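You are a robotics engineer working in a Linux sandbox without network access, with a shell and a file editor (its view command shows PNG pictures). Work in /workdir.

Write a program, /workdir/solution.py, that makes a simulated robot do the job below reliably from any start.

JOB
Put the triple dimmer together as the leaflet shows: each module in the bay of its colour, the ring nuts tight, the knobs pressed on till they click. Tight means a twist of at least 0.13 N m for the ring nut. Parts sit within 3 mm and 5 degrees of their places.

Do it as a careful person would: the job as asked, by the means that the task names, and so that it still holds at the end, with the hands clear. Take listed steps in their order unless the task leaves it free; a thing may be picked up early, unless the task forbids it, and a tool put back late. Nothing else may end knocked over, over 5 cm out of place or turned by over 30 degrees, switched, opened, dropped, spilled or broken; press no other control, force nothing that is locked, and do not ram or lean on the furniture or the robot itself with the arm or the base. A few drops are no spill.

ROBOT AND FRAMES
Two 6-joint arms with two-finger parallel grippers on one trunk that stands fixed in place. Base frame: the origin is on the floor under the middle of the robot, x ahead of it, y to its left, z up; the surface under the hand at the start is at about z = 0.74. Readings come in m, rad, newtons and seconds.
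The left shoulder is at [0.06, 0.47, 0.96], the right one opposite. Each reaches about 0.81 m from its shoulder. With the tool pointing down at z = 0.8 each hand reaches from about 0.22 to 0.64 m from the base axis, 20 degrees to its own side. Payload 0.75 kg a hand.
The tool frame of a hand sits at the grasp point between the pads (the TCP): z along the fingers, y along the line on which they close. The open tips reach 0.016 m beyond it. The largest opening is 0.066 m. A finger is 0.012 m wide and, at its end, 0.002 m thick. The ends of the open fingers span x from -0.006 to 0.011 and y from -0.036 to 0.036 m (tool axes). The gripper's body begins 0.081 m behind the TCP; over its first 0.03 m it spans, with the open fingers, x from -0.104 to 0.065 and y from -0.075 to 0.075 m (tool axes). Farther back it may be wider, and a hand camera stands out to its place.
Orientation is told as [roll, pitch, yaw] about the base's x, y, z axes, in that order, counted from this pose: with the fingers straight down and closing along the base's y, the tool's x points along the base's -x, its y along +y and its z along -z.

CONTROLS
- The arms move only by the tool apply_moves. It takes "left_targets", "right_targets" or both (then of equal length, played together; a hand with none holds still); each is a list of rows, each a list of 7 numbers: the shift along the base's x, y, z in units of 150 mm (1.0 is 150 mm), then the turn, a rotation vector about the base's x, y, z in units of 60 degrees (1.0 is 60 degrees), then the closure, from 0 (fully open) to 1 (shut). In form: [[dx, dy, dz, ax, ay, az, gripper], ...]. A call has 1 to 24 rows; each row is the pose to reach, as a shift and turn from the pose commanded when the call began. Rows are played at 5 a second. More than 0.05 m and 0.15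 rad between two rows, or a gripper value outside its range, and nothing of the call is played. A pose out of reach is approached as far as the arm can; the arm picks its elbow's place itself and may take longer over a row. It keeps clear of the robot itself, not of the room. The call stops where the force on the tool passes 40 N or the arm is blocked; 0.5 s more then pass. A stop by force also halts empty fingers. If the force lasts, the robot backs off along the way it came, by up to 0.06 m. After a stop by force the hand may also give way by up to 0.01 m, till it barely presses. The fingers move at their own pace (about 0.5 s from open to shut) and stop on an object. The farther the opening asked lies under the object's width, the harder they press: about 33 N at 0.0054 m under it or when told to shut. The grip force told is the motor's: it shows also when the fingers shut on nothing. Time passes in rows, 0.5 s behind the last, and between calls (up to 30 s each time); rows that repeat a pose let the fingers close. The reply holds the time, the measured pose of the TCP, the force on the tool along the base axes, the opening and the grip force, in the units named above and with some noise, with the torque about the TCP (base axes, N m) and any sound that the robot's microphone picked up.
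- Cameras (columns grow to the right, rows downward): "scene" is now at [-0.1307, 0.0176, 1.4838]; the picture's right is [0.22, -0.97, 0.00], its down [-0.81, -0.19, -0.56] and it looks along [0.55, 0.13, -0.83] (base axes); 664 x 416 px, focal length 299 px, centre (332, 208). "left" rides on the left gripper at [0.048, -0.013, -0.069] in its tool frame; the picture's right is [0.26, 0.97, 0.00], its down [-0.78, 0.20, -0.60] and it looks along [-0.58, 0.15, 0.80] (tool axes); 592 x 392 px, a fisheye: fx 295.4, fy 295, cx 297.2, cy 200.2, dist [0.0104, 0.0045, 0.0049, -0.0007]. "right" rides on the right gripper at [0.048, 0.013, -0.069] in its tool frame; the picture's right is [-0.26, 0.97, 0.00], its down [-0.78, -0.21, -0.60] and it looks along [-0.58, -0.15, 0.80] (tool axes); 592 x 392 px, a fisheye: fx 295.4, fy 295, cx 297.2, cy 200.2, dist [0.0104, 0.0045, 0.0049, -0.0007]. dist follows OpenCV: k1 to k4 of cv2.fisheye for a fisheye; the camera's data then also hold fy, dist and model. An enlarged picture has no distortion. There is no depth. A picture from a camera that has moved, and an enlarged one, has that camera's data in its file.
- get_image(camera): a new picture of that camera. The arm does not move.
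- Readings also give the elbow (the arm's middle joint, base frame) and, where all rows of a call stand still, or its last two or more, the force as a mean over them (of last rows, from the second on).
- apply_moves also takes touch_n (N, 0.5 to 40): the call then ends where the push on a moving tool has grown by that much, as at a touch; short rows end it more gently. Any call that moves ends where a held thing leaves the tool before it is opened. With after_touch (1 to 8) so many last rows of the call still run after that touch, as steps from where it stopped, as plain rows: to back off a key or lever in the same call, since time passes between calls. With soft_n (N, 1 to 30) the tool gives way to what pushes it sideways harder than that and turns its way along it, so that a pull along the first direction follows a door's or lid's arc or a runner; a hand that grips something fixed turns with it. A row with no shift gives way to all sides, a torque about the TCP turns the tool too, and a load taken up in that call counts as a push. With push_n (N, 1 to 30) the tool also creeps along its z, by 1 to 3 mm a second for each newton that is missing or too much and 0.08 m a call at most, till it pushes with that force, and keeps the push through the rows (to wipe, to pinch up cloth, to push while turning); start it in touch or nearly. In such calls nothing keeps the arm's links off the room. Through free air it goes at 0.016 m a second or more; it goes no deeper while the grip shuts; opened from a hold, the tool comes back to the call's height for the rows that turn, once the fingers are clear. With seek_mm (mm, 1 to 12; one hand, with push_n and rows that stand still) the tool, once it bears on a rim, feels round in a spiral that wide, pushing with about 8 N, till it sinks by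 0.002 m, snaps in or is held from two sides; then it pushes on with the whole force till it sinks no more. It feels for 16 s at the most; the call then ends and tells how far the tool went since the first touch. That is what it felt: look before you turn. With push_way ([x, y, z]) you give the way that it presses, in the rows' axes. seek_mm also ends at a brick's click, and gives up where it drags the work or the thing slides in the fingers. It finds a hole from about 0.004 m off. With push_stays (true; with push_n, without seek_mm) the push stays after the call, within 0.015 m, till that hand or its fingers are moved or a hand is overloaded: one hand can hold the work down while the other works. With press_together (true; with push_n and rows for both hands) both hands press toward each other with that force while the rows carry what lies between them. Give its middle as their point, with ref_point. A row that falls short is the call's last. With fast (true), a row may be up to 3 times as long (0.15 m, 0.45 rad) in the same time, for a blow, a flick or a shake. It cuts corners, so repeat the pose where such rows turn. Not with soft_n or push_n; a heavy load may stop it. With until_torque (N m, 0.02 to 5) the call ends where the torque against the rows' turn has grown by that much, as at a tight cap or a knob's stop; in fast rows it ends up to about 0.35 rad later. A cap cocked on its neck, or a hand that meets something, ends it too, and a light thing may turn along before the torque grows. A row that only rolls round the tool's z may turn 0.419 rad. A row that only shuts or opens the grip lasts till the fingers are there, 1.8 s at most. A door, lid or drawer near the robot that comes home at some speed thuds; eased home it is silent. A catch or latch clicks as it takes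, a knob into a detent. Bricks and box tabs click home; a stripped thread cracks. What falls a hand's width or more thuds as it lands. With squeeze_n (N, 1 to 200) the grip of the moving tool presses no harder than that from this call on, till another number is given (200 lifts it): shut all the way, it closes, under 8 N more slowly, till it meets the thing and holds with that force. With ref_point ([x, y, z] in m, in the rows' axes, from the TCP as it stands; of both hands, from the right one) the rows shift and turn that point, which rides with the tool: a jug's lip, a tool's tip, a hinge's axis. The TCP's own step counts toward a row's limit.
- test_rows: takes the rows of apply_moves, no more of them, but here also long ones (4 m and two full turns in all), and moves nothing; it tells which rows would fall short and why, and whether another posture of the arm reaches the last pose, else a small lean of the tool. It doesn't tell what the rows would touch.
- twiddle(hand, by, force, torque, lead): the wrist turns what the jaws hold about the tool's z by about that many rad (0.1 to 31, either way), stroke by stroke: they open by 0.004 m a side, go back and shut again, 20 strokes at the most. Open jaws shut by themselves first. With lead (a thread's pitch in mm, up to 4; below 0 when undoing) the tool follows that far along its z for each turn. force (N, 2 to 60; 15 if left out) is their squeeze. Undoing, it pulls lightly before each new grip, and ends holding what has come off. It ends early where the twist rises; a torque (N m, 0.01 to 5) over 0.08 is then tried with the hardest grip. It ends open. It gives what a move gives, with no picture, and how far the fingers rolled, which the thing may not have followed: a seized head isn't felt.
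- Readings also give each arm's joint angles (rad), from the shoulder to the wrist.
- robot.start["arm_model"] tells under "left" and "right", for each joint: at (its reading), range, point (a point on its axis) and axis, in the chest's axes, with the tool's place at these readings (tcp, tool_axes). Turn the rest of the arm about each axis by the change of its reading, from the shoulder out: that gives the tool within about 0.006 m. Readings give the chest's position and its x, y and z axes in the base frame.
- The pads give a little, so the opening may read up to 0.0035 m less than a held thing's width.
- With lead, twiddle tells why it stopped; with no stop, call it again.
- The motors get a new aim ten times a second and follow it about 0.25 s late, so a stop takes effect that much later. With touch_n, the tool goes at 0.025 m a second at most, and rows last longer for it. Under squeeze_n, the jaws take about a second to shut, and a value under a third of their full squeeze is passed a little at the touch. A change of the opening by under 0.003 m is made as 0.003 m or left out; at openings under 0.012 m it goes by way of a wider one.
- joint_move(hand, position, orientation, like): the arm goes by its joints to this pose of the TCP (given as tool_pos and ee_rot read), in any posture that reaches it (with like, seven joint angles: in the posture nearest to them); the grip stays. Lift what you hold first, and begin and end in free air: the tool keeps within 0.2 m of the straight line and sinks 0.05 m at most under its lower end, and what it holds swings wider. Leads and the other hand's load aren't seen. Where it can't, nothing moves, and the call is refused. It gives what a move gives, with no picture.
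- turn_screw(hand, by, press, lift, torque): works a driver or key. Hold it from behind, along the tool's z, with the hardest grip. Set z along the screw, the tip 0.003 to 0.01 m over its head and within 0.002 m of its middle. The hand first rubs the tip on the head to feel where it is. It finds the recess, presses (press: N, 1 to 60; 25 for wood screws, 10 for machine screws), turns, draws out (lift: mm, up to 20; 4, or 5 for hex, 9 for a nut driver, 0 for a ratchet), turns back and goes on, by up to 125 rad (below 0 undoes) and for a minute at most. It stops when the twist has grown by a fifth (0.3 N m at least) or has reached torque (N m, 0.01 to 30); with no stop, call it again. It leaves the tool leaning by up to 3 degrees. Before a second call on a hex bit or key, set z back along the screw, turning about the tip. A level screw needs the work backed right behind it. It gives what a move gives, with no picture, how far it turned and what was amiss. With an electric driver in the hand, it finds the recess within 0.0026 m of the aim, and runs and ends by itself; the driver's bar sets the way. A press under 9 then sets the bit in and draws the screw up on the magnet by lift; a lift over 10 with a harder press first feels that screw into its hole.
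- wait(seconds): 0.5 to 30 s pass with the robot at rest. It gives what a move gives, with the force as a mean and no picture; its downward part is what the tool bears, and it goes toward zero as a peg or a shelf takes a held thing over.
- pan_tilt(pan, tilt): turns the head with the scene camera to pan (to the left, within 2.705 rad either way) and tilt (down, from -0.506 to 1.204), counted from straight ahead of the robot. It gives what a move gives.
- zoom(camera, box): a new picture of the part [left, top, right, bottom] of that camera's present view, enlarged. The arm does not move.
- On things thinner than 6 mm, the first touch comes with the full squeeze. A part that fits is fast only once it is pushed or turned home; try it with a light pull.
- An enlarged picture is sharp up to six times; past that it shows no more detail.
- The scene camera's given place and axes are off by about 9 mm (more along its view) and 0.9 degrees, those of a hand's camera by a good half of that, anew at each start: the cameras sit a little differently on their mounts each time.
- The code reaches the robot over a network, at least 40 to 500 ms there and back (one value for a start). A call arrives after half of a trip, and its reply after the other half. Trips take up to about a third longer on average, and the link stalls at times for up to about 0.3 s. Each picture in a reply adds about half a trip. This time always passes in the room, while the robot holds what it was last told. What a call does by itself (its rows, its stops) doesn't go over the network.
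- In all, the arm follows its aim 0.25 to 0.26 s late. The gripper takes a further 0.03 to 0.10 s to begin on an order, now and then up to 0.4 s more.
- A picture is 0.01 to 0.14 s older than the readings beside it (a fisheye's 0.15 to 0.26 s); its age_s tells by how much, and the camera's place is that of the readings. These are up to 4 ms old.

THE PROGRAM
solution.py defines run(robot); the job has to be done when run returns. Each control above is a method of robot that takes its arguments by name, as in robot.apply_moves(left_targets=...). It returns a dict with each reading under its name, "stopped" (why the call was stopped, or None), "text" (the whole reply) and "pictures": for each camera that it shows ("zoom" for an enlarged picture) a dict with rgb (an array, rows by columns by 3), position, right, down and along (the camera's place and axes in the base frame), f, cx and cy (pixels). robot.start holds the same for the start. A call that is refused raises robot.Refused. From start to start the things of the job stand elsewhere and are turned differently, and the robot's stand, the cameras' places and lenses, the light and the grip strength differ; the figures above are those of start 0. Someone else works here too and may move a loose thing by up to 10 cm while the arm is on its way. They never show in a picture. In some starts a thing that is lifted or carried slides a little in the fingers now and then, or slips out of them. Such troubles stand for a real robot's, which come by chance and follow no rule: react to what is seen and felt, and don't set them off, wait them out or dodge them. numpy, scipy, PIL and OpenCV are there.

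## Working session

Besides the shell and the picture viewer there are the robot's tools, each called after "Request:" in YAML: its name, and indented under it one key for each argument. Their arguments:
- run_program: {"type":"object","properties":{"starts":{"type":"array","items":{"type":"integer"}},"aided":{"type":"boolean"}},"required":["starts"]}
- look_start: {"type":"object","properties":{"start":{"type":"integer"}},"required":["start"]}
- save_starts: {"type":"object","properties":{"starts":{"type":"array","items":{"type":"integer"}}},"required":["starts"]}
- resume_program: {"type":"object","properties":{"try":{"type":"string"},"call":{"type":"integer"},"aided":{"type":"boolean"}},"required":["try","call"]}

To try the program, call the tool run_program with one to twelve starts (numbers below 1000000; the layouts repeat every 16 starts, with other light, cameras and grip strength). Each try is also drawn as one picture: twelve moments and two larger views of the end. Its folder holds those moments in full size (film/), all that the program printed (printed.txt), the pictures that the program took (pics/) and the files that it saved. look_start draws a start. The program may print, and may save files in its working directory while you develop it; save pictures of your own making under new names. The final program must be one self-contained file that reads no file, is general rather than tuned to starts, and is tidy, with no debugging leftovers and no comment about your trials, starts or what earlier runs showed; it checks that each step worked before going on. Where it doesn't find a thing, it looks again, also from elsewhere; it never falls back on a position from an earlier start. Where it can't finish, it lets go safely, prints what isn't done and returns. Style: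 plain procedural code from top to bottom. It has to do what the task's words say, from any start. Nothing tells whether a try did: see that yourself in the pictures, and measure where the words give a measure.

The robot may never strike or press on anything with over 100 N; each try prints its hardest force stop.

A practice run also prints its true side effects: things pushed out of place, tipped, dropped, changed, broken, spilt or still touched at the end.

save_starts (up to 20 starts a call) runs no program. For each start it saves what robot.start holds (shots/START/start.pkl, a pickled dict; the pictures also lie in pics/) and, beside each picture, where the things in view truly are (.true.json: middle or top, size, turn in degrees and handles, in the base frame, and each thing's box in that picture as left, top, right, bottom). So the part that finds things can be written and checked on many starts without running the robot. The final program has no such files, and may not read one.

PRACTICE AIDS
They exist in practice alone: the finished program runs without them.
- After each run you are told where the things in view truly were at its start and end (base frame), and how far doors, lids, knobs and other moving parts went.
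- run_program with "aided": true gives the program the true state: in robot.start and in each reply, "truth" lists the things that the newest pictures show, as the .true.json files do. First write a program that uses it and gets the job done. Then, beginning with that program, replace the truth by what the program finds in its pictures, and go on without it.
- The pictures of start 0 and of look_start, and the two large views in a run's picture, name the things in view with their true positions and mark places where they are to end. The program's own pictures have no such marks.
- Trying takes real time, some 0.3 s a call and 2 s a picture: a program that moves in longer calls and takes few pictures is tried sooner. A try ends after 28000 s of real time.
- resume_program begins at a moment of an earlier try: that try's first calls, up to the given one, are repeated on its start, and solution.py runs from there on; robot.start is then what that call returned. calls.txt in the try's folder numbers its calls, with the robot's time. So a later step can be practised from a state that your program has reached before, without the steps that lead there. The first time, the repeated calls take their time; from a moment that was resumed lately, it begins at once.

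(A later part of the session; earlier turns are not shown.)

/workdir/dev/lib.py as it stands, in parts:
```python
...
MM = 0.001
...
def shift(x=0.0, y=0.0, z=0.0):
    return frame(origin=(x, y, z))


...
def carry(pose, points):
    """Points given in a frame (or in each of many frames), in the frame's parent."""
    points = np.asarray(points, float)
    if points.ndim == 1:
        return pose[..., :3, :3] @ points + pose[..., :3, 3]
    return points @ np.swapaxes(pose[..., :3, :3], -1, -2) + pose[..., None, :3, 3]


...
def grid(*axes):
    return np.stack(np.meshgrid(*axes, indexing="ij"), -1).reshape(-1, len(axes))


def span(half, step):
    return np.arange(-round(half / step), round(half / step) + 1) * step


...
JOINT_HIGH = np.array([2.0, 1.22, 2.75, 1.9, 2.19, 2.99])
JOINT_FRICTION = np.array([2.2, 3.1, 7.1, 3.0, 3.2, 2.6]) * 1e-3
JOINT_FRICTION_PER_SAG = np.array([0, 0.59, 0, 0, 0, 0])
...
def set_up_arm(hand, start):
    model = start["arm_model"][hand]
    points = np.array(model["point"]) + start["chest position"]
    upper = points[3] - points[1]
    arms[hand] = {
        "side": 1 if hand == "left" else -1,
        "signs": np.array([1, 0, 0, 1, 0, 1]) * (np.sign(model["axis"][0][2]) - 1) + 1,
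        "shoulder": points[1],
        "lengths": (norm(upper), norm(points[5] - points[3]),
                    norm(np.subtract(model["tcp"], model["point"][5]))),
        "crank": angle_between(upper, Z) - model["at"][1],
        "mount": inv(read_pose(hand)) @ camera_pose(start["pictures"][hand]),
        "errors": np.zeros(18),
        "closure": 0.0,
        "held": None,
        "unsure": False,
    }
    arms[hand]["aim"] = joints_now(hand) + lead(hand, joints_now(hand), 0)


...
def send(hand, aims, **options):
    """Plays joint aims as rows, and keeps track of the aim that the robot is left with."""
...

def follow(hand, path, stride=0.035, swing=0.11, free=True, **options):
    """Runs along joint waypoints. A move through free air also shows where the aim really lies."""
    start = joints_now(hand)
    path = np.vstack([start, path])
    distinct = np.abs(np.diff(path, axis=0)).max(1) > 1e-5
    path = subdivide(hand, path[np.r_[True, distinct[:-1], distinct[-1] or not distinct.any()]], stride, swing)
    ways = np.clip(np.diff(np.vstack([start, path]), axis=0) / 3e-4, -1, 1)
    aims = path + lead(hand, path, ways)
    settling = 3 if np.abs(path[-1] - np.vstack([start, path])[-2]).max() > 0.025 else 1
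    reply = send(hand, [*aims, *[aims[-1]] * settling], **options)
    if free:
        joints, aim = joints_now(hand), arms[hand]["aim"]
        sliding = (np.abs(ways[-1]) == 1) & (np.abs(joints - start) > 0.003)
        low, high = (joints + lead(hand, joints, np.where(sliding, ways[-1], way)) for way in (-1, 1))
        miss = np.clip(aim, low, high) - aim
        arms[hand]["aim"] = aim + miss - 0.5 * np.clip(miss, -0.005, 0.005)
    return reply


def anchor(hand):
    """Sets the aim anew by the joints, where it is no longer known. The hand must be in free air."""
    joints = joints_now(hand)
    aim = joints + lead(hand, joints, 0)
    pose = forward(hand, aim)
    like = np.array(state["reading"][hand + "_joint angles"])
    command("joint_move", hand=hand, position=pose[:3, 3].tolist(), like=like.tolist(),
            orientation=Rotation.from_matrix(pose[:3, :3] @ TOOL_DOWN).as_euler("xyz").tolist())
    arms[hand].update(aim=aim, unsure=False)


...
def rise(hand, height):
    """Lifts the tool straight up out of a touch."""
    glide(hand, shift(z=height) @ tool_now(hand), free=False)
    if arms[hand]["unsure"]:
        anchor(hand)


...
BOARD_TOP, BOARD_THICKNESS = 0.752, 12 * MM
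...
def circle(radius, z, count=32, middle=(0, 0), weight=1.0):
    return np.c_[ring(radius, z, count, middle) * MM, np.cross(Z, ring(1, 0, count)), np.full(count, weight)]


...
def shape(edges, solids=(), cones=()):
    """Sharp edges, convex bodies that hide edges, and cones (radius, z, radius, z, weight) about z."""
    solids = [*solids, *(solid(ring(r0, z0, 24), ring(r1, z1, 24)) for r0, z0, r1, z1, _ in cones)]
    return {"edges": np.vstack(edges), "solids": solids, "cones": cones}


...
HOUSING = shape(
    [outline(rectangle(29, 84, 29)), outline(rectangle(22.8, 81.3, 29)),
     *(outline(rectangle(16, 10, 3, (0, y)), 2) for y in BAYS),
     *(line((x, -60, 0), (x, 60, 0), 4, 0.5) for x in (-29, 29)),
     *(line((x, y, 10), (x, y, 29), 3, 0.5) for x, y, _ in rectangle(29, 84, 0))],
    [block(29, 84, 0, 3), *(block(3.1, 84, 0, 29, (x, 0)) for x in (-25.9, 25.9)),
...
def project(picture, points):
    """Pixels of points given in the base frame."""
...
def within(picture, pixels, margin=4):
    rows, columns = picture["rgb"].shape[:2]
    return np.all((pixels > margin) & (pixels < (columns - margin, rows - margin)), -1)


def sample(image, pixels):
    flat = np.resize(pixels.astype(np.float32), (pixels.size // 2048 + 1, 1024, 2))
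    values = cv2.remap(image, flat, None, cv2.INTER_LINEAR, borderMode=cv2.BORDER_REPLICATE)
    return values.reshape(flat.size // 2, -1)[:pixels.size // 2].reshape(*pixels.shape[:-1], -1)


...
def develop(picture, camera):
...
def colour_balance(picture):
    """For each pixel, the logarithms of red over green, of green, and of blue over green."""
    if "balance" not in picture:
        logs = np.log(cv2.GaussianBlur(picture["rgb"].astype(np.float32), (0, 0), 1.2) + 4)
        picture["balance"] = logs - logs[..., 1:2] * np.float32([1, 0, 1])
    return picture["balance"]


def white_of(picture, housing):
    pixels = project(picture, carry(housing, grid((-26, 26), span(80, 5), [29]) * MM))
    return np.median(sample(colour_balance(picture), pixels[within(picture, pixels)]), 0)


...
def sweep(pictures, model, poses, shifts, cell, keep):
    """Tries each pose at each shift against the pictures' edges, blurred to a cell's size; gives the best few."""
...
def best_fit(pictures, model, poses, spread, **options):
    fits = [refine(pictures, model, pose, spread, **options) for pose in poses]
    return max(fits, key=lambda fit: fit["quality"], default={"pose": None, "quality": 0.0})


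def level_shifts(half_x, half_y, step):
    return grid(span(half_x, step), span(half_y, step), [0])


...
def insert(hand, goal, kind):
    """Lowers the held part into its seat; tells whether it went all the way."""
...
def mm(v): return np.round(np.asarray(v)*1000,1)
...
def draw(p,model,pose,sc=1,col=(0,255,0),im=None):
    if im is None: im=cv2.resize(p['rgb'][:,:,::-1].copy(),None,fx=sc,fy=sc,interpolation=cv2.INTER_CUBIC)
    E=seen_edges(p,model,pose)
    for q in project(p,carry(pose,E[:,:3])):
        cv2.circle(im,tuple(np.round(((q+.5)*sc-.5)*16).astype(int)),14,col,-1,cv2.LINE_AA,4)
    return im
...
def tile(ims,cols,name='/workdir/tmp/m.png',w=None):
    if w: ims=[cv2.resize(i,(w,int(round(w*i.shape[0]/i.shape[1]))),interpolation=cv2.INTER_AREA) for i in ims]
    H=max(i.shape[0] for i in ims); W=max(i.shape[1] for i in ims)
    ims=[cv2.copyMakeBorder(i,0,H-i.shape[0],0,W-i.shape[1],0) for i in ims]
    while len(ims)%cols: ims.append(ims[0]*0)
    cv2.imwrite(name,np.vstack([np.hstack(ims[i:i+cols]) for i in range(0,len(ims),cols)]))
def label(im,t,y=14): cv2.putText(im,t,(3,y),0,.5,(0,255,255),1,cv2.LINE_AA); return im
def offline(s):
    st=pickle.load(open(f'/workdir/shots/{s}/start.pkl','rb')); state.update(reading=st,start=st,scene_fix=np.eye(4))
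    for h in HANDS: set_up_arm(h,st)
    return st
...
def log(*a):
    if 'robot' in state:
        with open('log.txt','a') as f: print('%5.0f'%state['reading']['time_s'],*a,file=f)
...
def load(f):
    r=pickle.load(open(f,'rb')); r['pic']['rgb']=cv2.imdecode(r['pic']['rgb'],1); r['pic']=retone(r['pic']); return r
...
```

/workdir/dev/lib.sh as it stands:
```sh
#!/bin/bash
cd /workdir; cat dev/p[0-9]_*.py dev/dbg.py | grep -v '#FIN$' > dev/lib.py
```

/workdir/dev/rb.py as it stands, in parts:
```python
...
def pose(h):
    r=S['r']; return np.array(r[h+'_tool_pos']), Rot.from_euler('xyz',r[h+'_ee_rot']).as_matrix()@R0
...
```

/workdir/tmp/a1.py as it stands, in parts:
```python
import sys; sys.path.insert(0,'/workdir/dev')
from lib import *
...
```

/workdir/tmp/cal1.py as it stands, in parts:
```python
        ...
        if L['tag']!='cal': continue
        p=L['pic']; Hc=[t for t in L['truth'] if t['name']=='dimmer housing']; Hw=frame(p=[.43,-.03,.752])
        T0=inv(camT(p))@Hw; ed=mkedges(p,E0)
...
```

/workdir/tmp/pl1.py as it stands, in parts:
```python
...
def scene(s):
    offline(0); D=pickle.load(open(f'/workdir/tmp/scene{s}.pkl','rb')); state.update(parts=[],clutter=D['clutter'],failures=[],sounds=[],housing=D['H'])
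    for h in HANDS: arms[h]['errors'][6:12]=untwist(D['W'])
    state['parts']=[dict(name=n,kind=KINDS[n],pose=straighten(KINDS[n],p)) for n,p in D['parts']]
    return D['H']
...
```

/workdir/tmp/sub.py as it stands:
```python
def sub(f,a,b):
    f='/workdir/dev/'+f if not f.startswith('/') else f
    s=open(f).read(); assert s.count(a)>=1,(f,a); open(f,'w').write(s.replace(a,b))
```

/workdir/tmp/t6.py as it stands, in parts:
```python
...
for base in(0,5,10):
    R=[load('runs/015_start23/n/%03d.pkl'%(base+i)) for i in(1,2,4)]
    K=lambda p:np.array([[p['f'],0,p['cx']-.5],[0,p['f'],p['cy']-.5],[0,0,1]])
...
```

View /workdir/tmp/m.png

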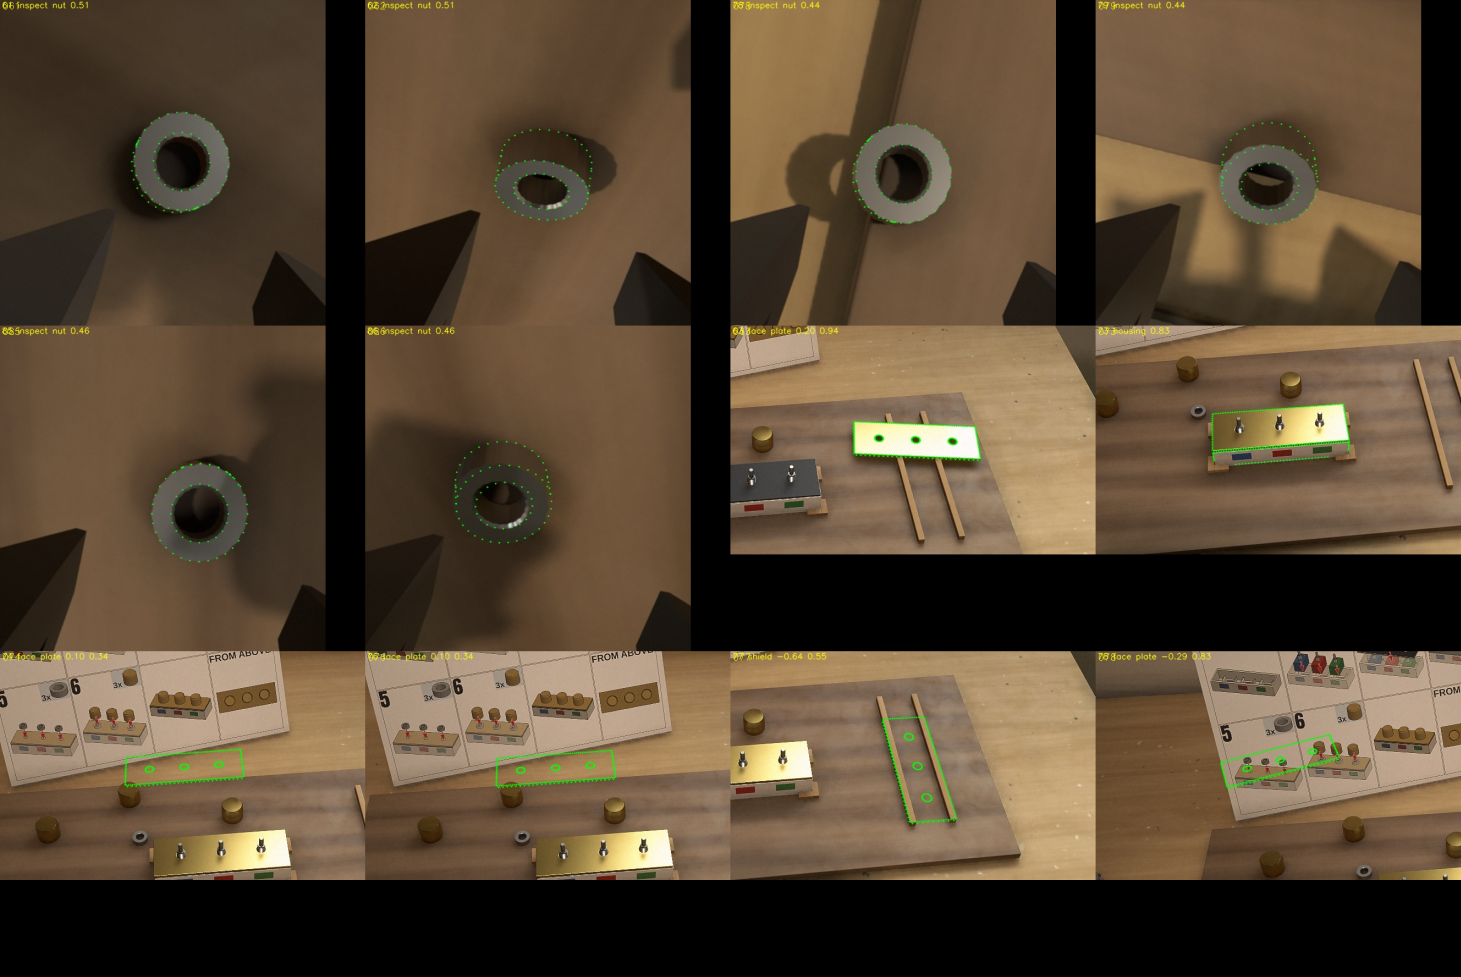

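```bash
cd /workdir; ls shots | tr '\n' ' '; ls tmp/*.py | tr '\n' ' '; cat > tmp/pc1.py <<'E'
import sys; sys.path.insert(0,'/workdir/dev')
from lib import *
import json,glob
for s in sorted(map(int,os.listdir('/workdir/shots'))):
    st=offline(s); p=develop(st['pictures']['scene'],'scene')
    T=json.load(open(glob.glob(f'/workdir/shots/{s}/pics/*scene.true.json')[0]))
    T=T if isinstance(T,list) else T.get('truth',T.get('things'))
    d={t['name']:t for t in T}
    if 'dimmer housing' not in d: continue
    c=np.array(d['dimmer housing']['centre']); H=shift(c[0],c[1],BOARD_TOP)
    g=sweep([p],HOUSING,[H],level_shifts(.03,.03,.001),.003,1)[0]; off=g[:3,3]-H[:3,3]
    w=white_of(p,g); out=[]
    for dx,dy,z in((-.035,-.225,.012),(.065,-.225,.012),(-.1,-.12,0),(-.19,-.2,-.012)):
        px=project(p,carry(g@shift(dx,dy,z),grid((-14,14),span(60,10),[0])*MM))
        v=sample(colour_balance(p),px)-w; out.append(np.median(v,0).round(2))
    print(s,*out)
E
dev/lib.sh; python3 tmp/pc1.py
```

```text
0 1 10 11 12 13 14 15 2 3 4 5 6 7 8 9 tmp/a1.py tmp/cal1.py tmp/cal2.py tmp/cal3.py tmp/cal4.py tmp/cmp.py tmp/fing.py tmp/geo1.py tmp/grid.py tmp/id1.py tmp/id2.py tmp/id3.py tmp/mk.py tmp/mock.py tmp/mont.py tmp/pl1.py tmp/pl2.py tmp/pl3.py tmp/pl4.py tmp/plot.py tmp/reach.py tmp/shapefit.py tmp/sheet.py tmp/sub.py tmp/t1.py tmp/t2.py tmp/t3.py tmp/t4.py tmp/t5.py tmp/t6.py tmp/v1.py tmp/v2.py tmp/v3.py tmp/v4.py tmp/v5.py tmp/v6.py tmp/v7.py tmp/v8.py 0 [-0.03 -0.51  0.04] [-0.05  0.35  0.05] [ 0.12 -0.3  -0.15] [ 0.11 -0.08 -0.22]
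1 [-0.04 -0.54  0.08] [-0.04  0.56 -0.17] [ 0.11 -0.39 -0.12] [ 0.12 -0.09 -0.24]
2 [-0.04 -0.59  0.09] [-0.01  0.42 -0.29] [ 0.11 -0.37 -0.11] [ 0.11 -0.06 -0.23]
3 [-0.05 -0.58  0.09] [-0.05  0.52 -0.18] [ 0.13 -0.35 -0.12] [ 0.11 -0.06 -0.23]
4 [-0.03 -0.55  0.08] [-0.06  0.35  0.04] [ 0.15 -0.33 -0.14] [ 0.13 -0.06 -0.23]
5 [-0.05 -0.46  0.09] [-0.05  0.59 -0.21] [ 0.12 -0.26 -0.12] [ 0.09  0.   -0.2 ]
6 [-0.03 -0.22  0.06] [-0.05  0.52 -0.09] [ 0.12 -0.01 -0.14] [ 0.12  0.27 -0.23]
7 [-0.05 -0.47  0.08] [-0.06  0.41  0.03] [ 0.13 -0.28 -0.13] [ 0.11  0.   -0.22]
8 [-0.05 -0.36  0.1 ] [-0.08  0.64 -0.31] [ 0.13 -0.13 -0.12] [ 0.12  0.19 -0.24]
9 [-0.04 -0.46  0.07] [-0.03  0.27  0.06] [ 0.12 -0.26 -0.13] [ 0.1  -0.02 -0.2 ]
10 [-0.03 -0.47  0.08] [-0.06  0.59 -0.13] [ 0.13 -0.32 -0.13] [ 0.11  0.   -0.23]
11 [-0.03 -0.54  0.06] [-0.05  0.26  0.06] [ 0.16 -0.29 -0.17] [ 0.12 -0.1  -0.21]
12 [-0.01 -0.51  0.07] [-0.09  0.41  0.03] [ 0.16 -0.28 -0.14] [ 0.14 -0.03 -0.21]
13 [-0.05 -0.61  0.08] [-0.06  0.62 -0.13] [ 0.11 -0.5  -0.12] [-0.05 -0.79  0.09]
14 [-0.06 -0.63  0.1 ] [-0.04  0.48 -0.18] [ 0.12 -0.41 -0.12] [ 0.11 -0.12 -0.23]
15 [-0.03 -0.46  0.05] [-0.03  0.26  0.03] [ 0.12 -0.25 -0.15] [ 0.12  0.01 -0.23]
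```

```bash
cd /workdir; cp -r dev tmp/dev_bak_028; cat > tmp/ed1.py <<'E'
from sub import sub
import re
sub('p1_arm.py','JOINT_FRICTION = np.array([2.2, 3.1,','JOINT_FRICTION = np.array([2.2, 2.1,')
sub('p1_arm.py','''def follow(hand, path, stride=0.035, swing=0.11, free=True, **options):
    """Runs along joint waypoints. A move through free air also shows where the aim really lies."""''','''def follow(hand, path, stride=0.035, swing=0.11, **options):
    """Runs along joint waypoints, with the aim leading so that the joints truly get there."""''')
s=open('/workdir/dev/p1_arm.py').read()
a=s.index('    reply = send(hand, [*aims'); b=s.index('def anchor')
s=s[:a]+'    return send(hand, [*aims, *[aims[-1]] * settling], **options)\n\n\n'+s[b:]
open('/workdir/dev/p1_arm.py','w').write(s)
for f in ('p1_arm.py','p8_work.py'):
    s=open('/workdir/dev/'+f).read().replace(', free=False','')
    open('/workdir/dev/'+f,'w').write(s)
E
cd tmp; python3 ed1.py; cd ..; grep -n "free" dev/p1_arm.py dev/p8_work.py; cat tmp/pl1.py; cat > tmp/st1.py <<'E'
import sys; sys.path.insert(0,'/workdir/dev')
from lib import *
import glob
SH=[(3,41,3,54,1)]
BUSH=shape([circle(5.8,35,20),circle(5,40.4,20,weight=.7),circle(2.1,56.2,12)],cones=[(5,35,5,39.8,1)]+SH)
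NUTTED=shape([circle(9.85,43.8,32),circle(5.9,43.8,20),circle(2.1,56.2,12)],cones=[(9.85,35.8,9.85,43.8,.5)]+SH)
ims=[]
for s in (46,36):
    L=open(f'/workdir/runs/026_start{s}/log.txt').read().split('\n'); name=None
    H0=load(f'/workdir/runs/026_start{s}/n/001.pkl')['housing']
    for l in L:
        if 'PLAN' in l: name=l.split()[2]; y=int(l.split('to [')[1].split(',')[1])
        if ' housing q' in l and name in('nut','knob'):
            n=int(l.split('#')[1].split()[0]); r=load(f'/workdir/runs/026_start{s}/n/{n:03d}.pkl'); p=r['pic']
            if p['camera']=='scene': continue
            p['screens']=p['screens'][:2]+[q for q in p['screens'][2:] if inv(q[0])[2,3]!=0 and q[0][2,3]>.82]
            m=BUSH if name=='nut' else NUTTED; pose=H0@shift(y=y*MM)
            g=sweep([p],m,[pose],level_shifts(.004,.004,.0005),.0005,1)
            fit=best_fit([p],m,[pose,*g],[.002,.002,.0004,.002,.002,1e-4])
            print(s,n,name,p['camera'],'q %.2f'%fit['quality'],mm(fit['pose'][:3,3]-pose[:3,3]),'old',mm(carry(r['fit']['pose'],(0,y*MM,0))-pose[:3,3]))
            im=draw(p,m,fit['pose'],sc=2); c=(project(p,carry(pose,(0,0,.045)))*2).astype(int).clip(110,1070)
            ims.append(label(im[c[1]-110:c[1]+110,c[0]-110:c[0]+110].copy(),str(n)))
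tile(ims,7)
E
dev/lib.sh; python3 tmp/st1.py
```

```text
dev/p1_arm.py:182:    """Sets the aim anew by the joints, where it is no longer known. The hand must be in free air."""
dev/p8_work.py:7:# The heights (mm) over its seat by which a part comes down: through free air, then past the edges it may meet.
dev/p8_work.py:222:def free_seats(name):
dev/p8_work.py:260:    move = plan(part, np.concatenate([state["housing"] @ seat @ ways for seat in free_seats(part["name"])]))
dev/p8_work.py:277:        wanted = [name for name in names if free_seats(name)]
dev/p8_work.py:283:            if all(missing(name) == len(free_seats(name)) for name in wanted):
import sys; sys.path.insert(0,'/workdir/dev')
from lib import *
def scene(s):
    offline(0); D=pickle.load(open(f'/workdir/tmp/scene{s}.pkl','rb')); state.update(parts=[],clutter=D['clutter'],failures=[],sounds=[],housing=D['H'])
    for h in HANDS: arms[h]['errors'][6:12]=untwist(D['W'])
    state['parts']=[dict(name=n,kind=KINDS[n],pose=straighten(KINDS[n],p)) for n,p in D['parts']]
    return D['H']
if __name__=='__main__':
  for s in [int(a) for a in sys.argv[1:]]:
    H=scene(s); print('---',s)
    seats={'green':[(-50,3)],'red':[(0,3)],'blue':[(50,3)],'shield':[(0,29)],'face plate':[(0,32)],'nut':[(y,40) for y in BAYS],'knob':[(y,37) for y in BAYS]}
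    for name,ss in seats.items():
        for part,(y,z) in zip(sorted([p for p in state['parts'] if p['name']==name],key=lambda p:p['pose'][1,3]),ss):
            k=part['kind']; seat=shift(0,y*MM,z*MM); at=mm(carry(inv(H),middle_of(part))).round()
            goals=H@seat@spin(Z,ALL_ROUND if k['round'] else np.array([0,np.pi])); out=''; t0=time.time(); tilt=dg(angle_between(part['pose'][:3,2],Z))
            for i in range(4):
                m=plan(part,goals)
                if not m: out+=' NONE'; break
                g=m['hold']; out+=' | %s w%d %d>%d c%.1f'%(m['hand'][0],g['width']/MM,round(dg(angle_between((part['pose']@g['tool'])[:3,2],-Z))),round(dg(angle_between((m['place']@g['tool'])[:3,2],-Z))),m['cost'])
                if m['final']: break
                part['pose']=straighten(k,m['place']); out+=' @%s'%mm(carry(inv(H),middle_of(part)))[:2].round()
            part['pose']=H@seat; part['seat']=seat
            if tilt>5 or 'NO' in out or '@' in out or m['cost']>2: print(' ',name,at,tilt,out,'%.1fs'%(time.time()-t0))Traceback (most recent call last):
  File "/workdir/tmp/st1.py", line 10, in <module>
    H0=load(f'/workdir/runs/026_start{s}/n/001.pkl')['housing']
       ~~~~^^^^^^^^^^^^^^^^^^^^^^^^^^^^^^^^^^^^^^^^^
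  File "/workdir/dev/lib.py", line 1624, in load
    r=pickle.load(open(f,'rb')); r['pic']['rgb']=cv2.imdecode(r['pic']['rgb'],1); r['pic']=retone(r['pic']); return r
                                                                                           ~~~~~~^^^^^^^^^^
  File "/workdir/dev/lib.py", line 1592, in retone
    q=develop(dict(p,camera='scene'),'scene'); return dict(p,smooth=q['smooth'])
  File "/workdir/dev/lib.py", line 472, in develop
    return locate_camera(picture)
  File "/workdir/dev/lib.py", line 457, in locate_camera
    picture.update(pose=state["scene_fix"] @ camera_pose(picture), screens=[])
                        ~~~~~^^^^^^^^^^^^^
KeyError: 'scene_fix'
```

View /workdir/tmp/m.png

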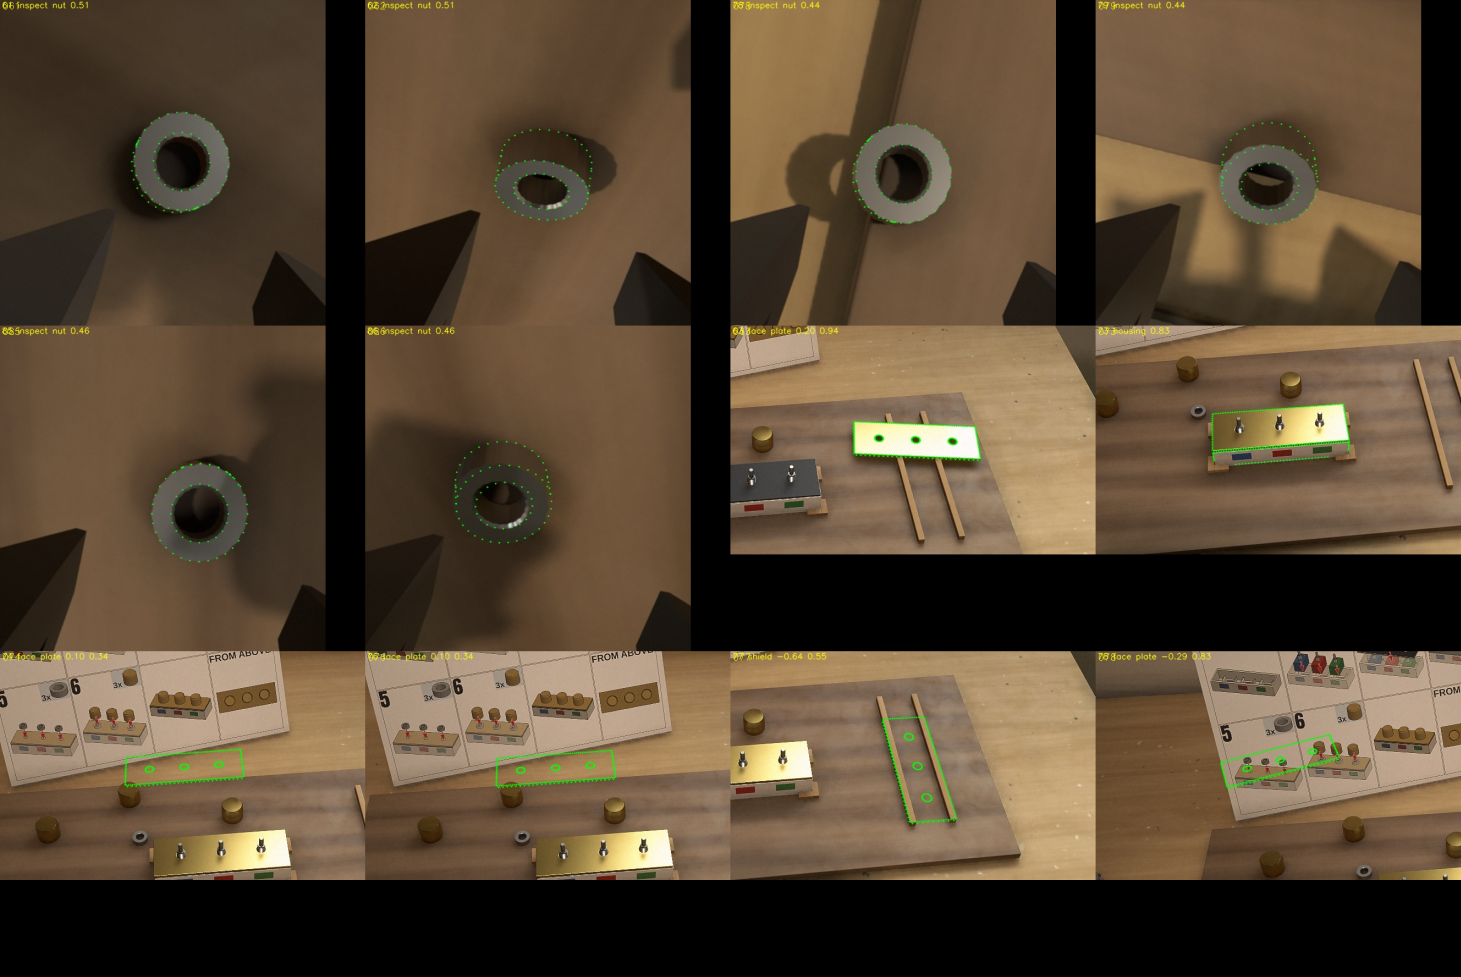

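```bash
cd /workdir; sed -i 's/^ims=\[\]/ims=[]; offline(0)/; s/p\[.screens.\]=p\[.screens.\]\[:2\].*/p["screens"]=p["screens"][:2]+p["screens"][2:3]/' tmp/st1.py; python3 tmp/st1.py
```

```text
46 74 nut left q 0.60 [ 1.8  0.1 -0.1] old [ 2.5  0.5 -0.8]
46 76 nut left q 0.63 [ 0.9 -0.7 -0. ] old [ 1.3 -1.8  0.1]
46 83 nut left q 0.65 [ 0.1  0.5 -0.1] old [ 0.1  0.9 -0.1]
46 90 nut left q 0.54 [ 0.3 -0.1 -0. ] old [ 1.   0.5 -0.1]
46 97 knob left q 0.73 [-0.8  0.2  0. ] old [-0.8  0.8  0.1]
46 104 knob left q 0.75 [-0.6  1.1  0. ] old [-0.5  1.5  0.2]
46 111 knob left q 0.00 [0. 0. 0.] old [-0.2  1.7  0.2]
36 68 nut left q 0.62 [0.5 1.  0. ] old [ 0.2  0.1 -0.1]
36 75 nut left q 0.63 [-0.1  0.3 -0.1] old [ 0.2  0.5 -0.1]
36 82 nut left q 0.69 [-1.1 -0.7 -0. ] old [-0.7 -0.8 -0.2]
36 89 knob left q 0.74 [-0.6  0.2  0. ] old [-1.   1.3 -0. ]
36 96 knob left q 0.00 [0. 0. 0.] old [-1.2  1.2  0.2]
36 103 knob left q 0.78 [-0.7  1.3 -0. ] old [-1.   1.1 -0.1]
```

View /workdir/tmp/m.png

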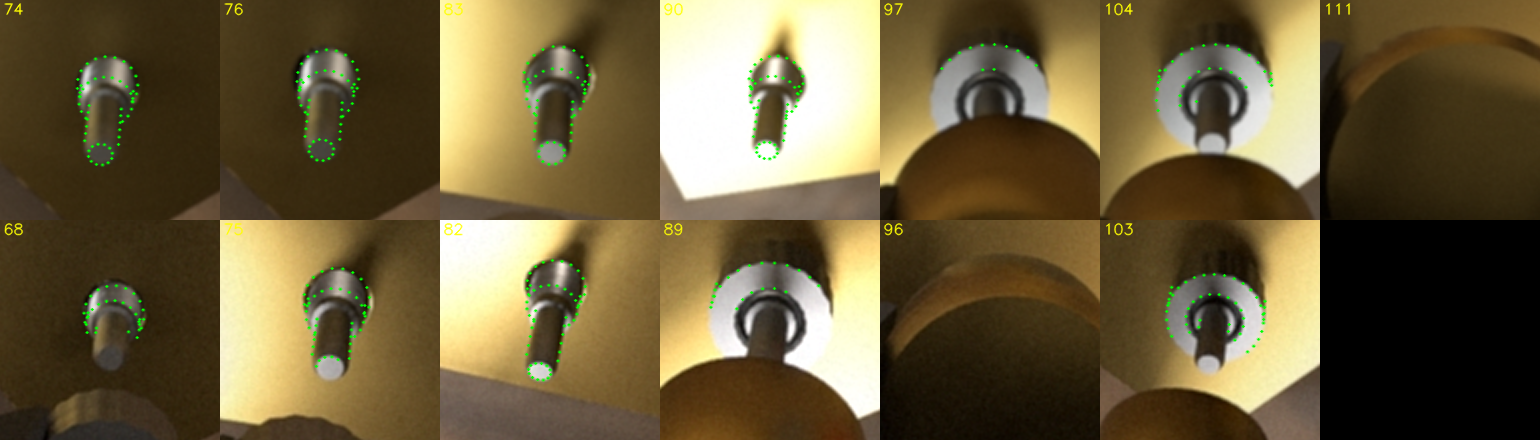

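```bash
cd /workdir; cat > tmp/pc2.py <<'E'
import sys; sys.path.insert(0,'/workdir/dev')
from lib import *
import glob
offline(0)
for d in sorted(glob.glob('/workdir/runs/025_*')):
    best=None
    for n in range(0,5):
        r=load(d+'/n/%03d.pkl'%n); p=r['pic']; H=r['housing']
        if p['camera']!='scene' or H is None: continue
        px=project(p,carry(H,[(-.035,-.225,.012),(.065,-.225,.012),(0,-.05,.03)]))
        if within(p,px,20).all(): best=p,H
    if best is None: print(d,'none'); continue
    p,g=best; w=white_of(p,g); out=[]
    for dx,dy,z in((-.035,-.225,.012),(.065,-.225,.012),(-.1,-.17,0),(.19,-.2,-.012)):
        px=project(p,carry(g@shift(dx,dy,z),grid((-14,14),span(60,10),[0])*MM)); px=px[within(p,px)]
        v=sample(colour_balance(p),px)-w if len(px) else np.zeros((1,3)); out.append('%s~%s'%(np.median(v,0).round(2),v.std(0).round(2)) if z>0 else np.median(v,0).round(2))
    print(d[-2:],*out)
E
python3 tmp/pc2.py
```

```text
32 [ 0.01 -0.78  0.04]~[0.   0.05 0.  ] [-0.    0.01  0.01]~[0.   0.   0.02] [0. 0. 0.] [ 0.19 -0.61 -0.3 ]
33 [-0.04 -0.88  0.08]~[0.   0.04 0.  ] [-0.02  0.08  0.05]~[0.   0.   0.05] [0. 0. 0.] [ 0.14 -0.43 -0.27]
34 [-0.01 -0.79  0.06]~[0.   0.04 0.  ] [-0.03  0.12 -0.07]~[0.   0.   0.12] [0. 0. 0.] [ 0.13 -0.42 -0.26]
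35 [-0.02 -0.77  0.07]~[0.   0.05 0.  ] [-0.01  0.14 -0.04]~[0.   0.   0.11] [0. 0. 0.] [ 0.13 -0.41 -0.25]
36 [-0.03 -0.8   0.08]~[0.   0.04 0.  ] [-0.04  0.14  0.01]~[0.   0.   0.06] [ 0.12 -0.58 -0.11] [ 0.13 -0.39 -0.25]
37 [-0.03 -0.81  0.08]~[0.   0.05 0.  ] [-0.07  0.12  0.  ]~[0.  0.  0.1] [ 0.13 -0.55 -0.11] [ 0.11 -0.64 -0.18]
38 [-0.05 -0.78  0.1 ]~[0.01 0.04 0.  ] [ 0.02  0.13 -0.32]~[0.04 0.06 0.07] [0. 0. 0.] [ 0.12 -0.52 -0.23]
40 [-0.02 -0.8   0.07]~[0.   0.05 0.  ] [-0.02  0.1  -0.29]~[0.03 0.03 0.11] [0. 0. 0.] [ 0.13 -0.45 -0.26]
41 [-0.03 -0.8   0.07]~[0.   0.04 0.01] [-0.03  0.11  0.01]~[0.   0.   0.06] [0. 0. 0.] [ 0.14 -0.43 -0.27]
42 [-0.02 -0.8   0.07]~[0.   0.05 0.  ] [-0.04  0.15  0.03]~[0.   0.   0.06] [0. 0. 0.] [ 0.13 -0.42 -0.26]
43 [-0.04 -0.82  0.08]~[0.01 0.05 0.01] [-0.04  0.18 -0.13]~[0.02 0.02 0.11] [0. 0. 0.] [ 0.13 -0.42 -0.26]
44 [-0.02 -0.82  0.07]~[0.   0.04 0.  ] [-0.02  0.13 -0.01]~[0.   0.   0.08] [0. 0. 0.] [ 0.13 -0.49 -0.25]
```

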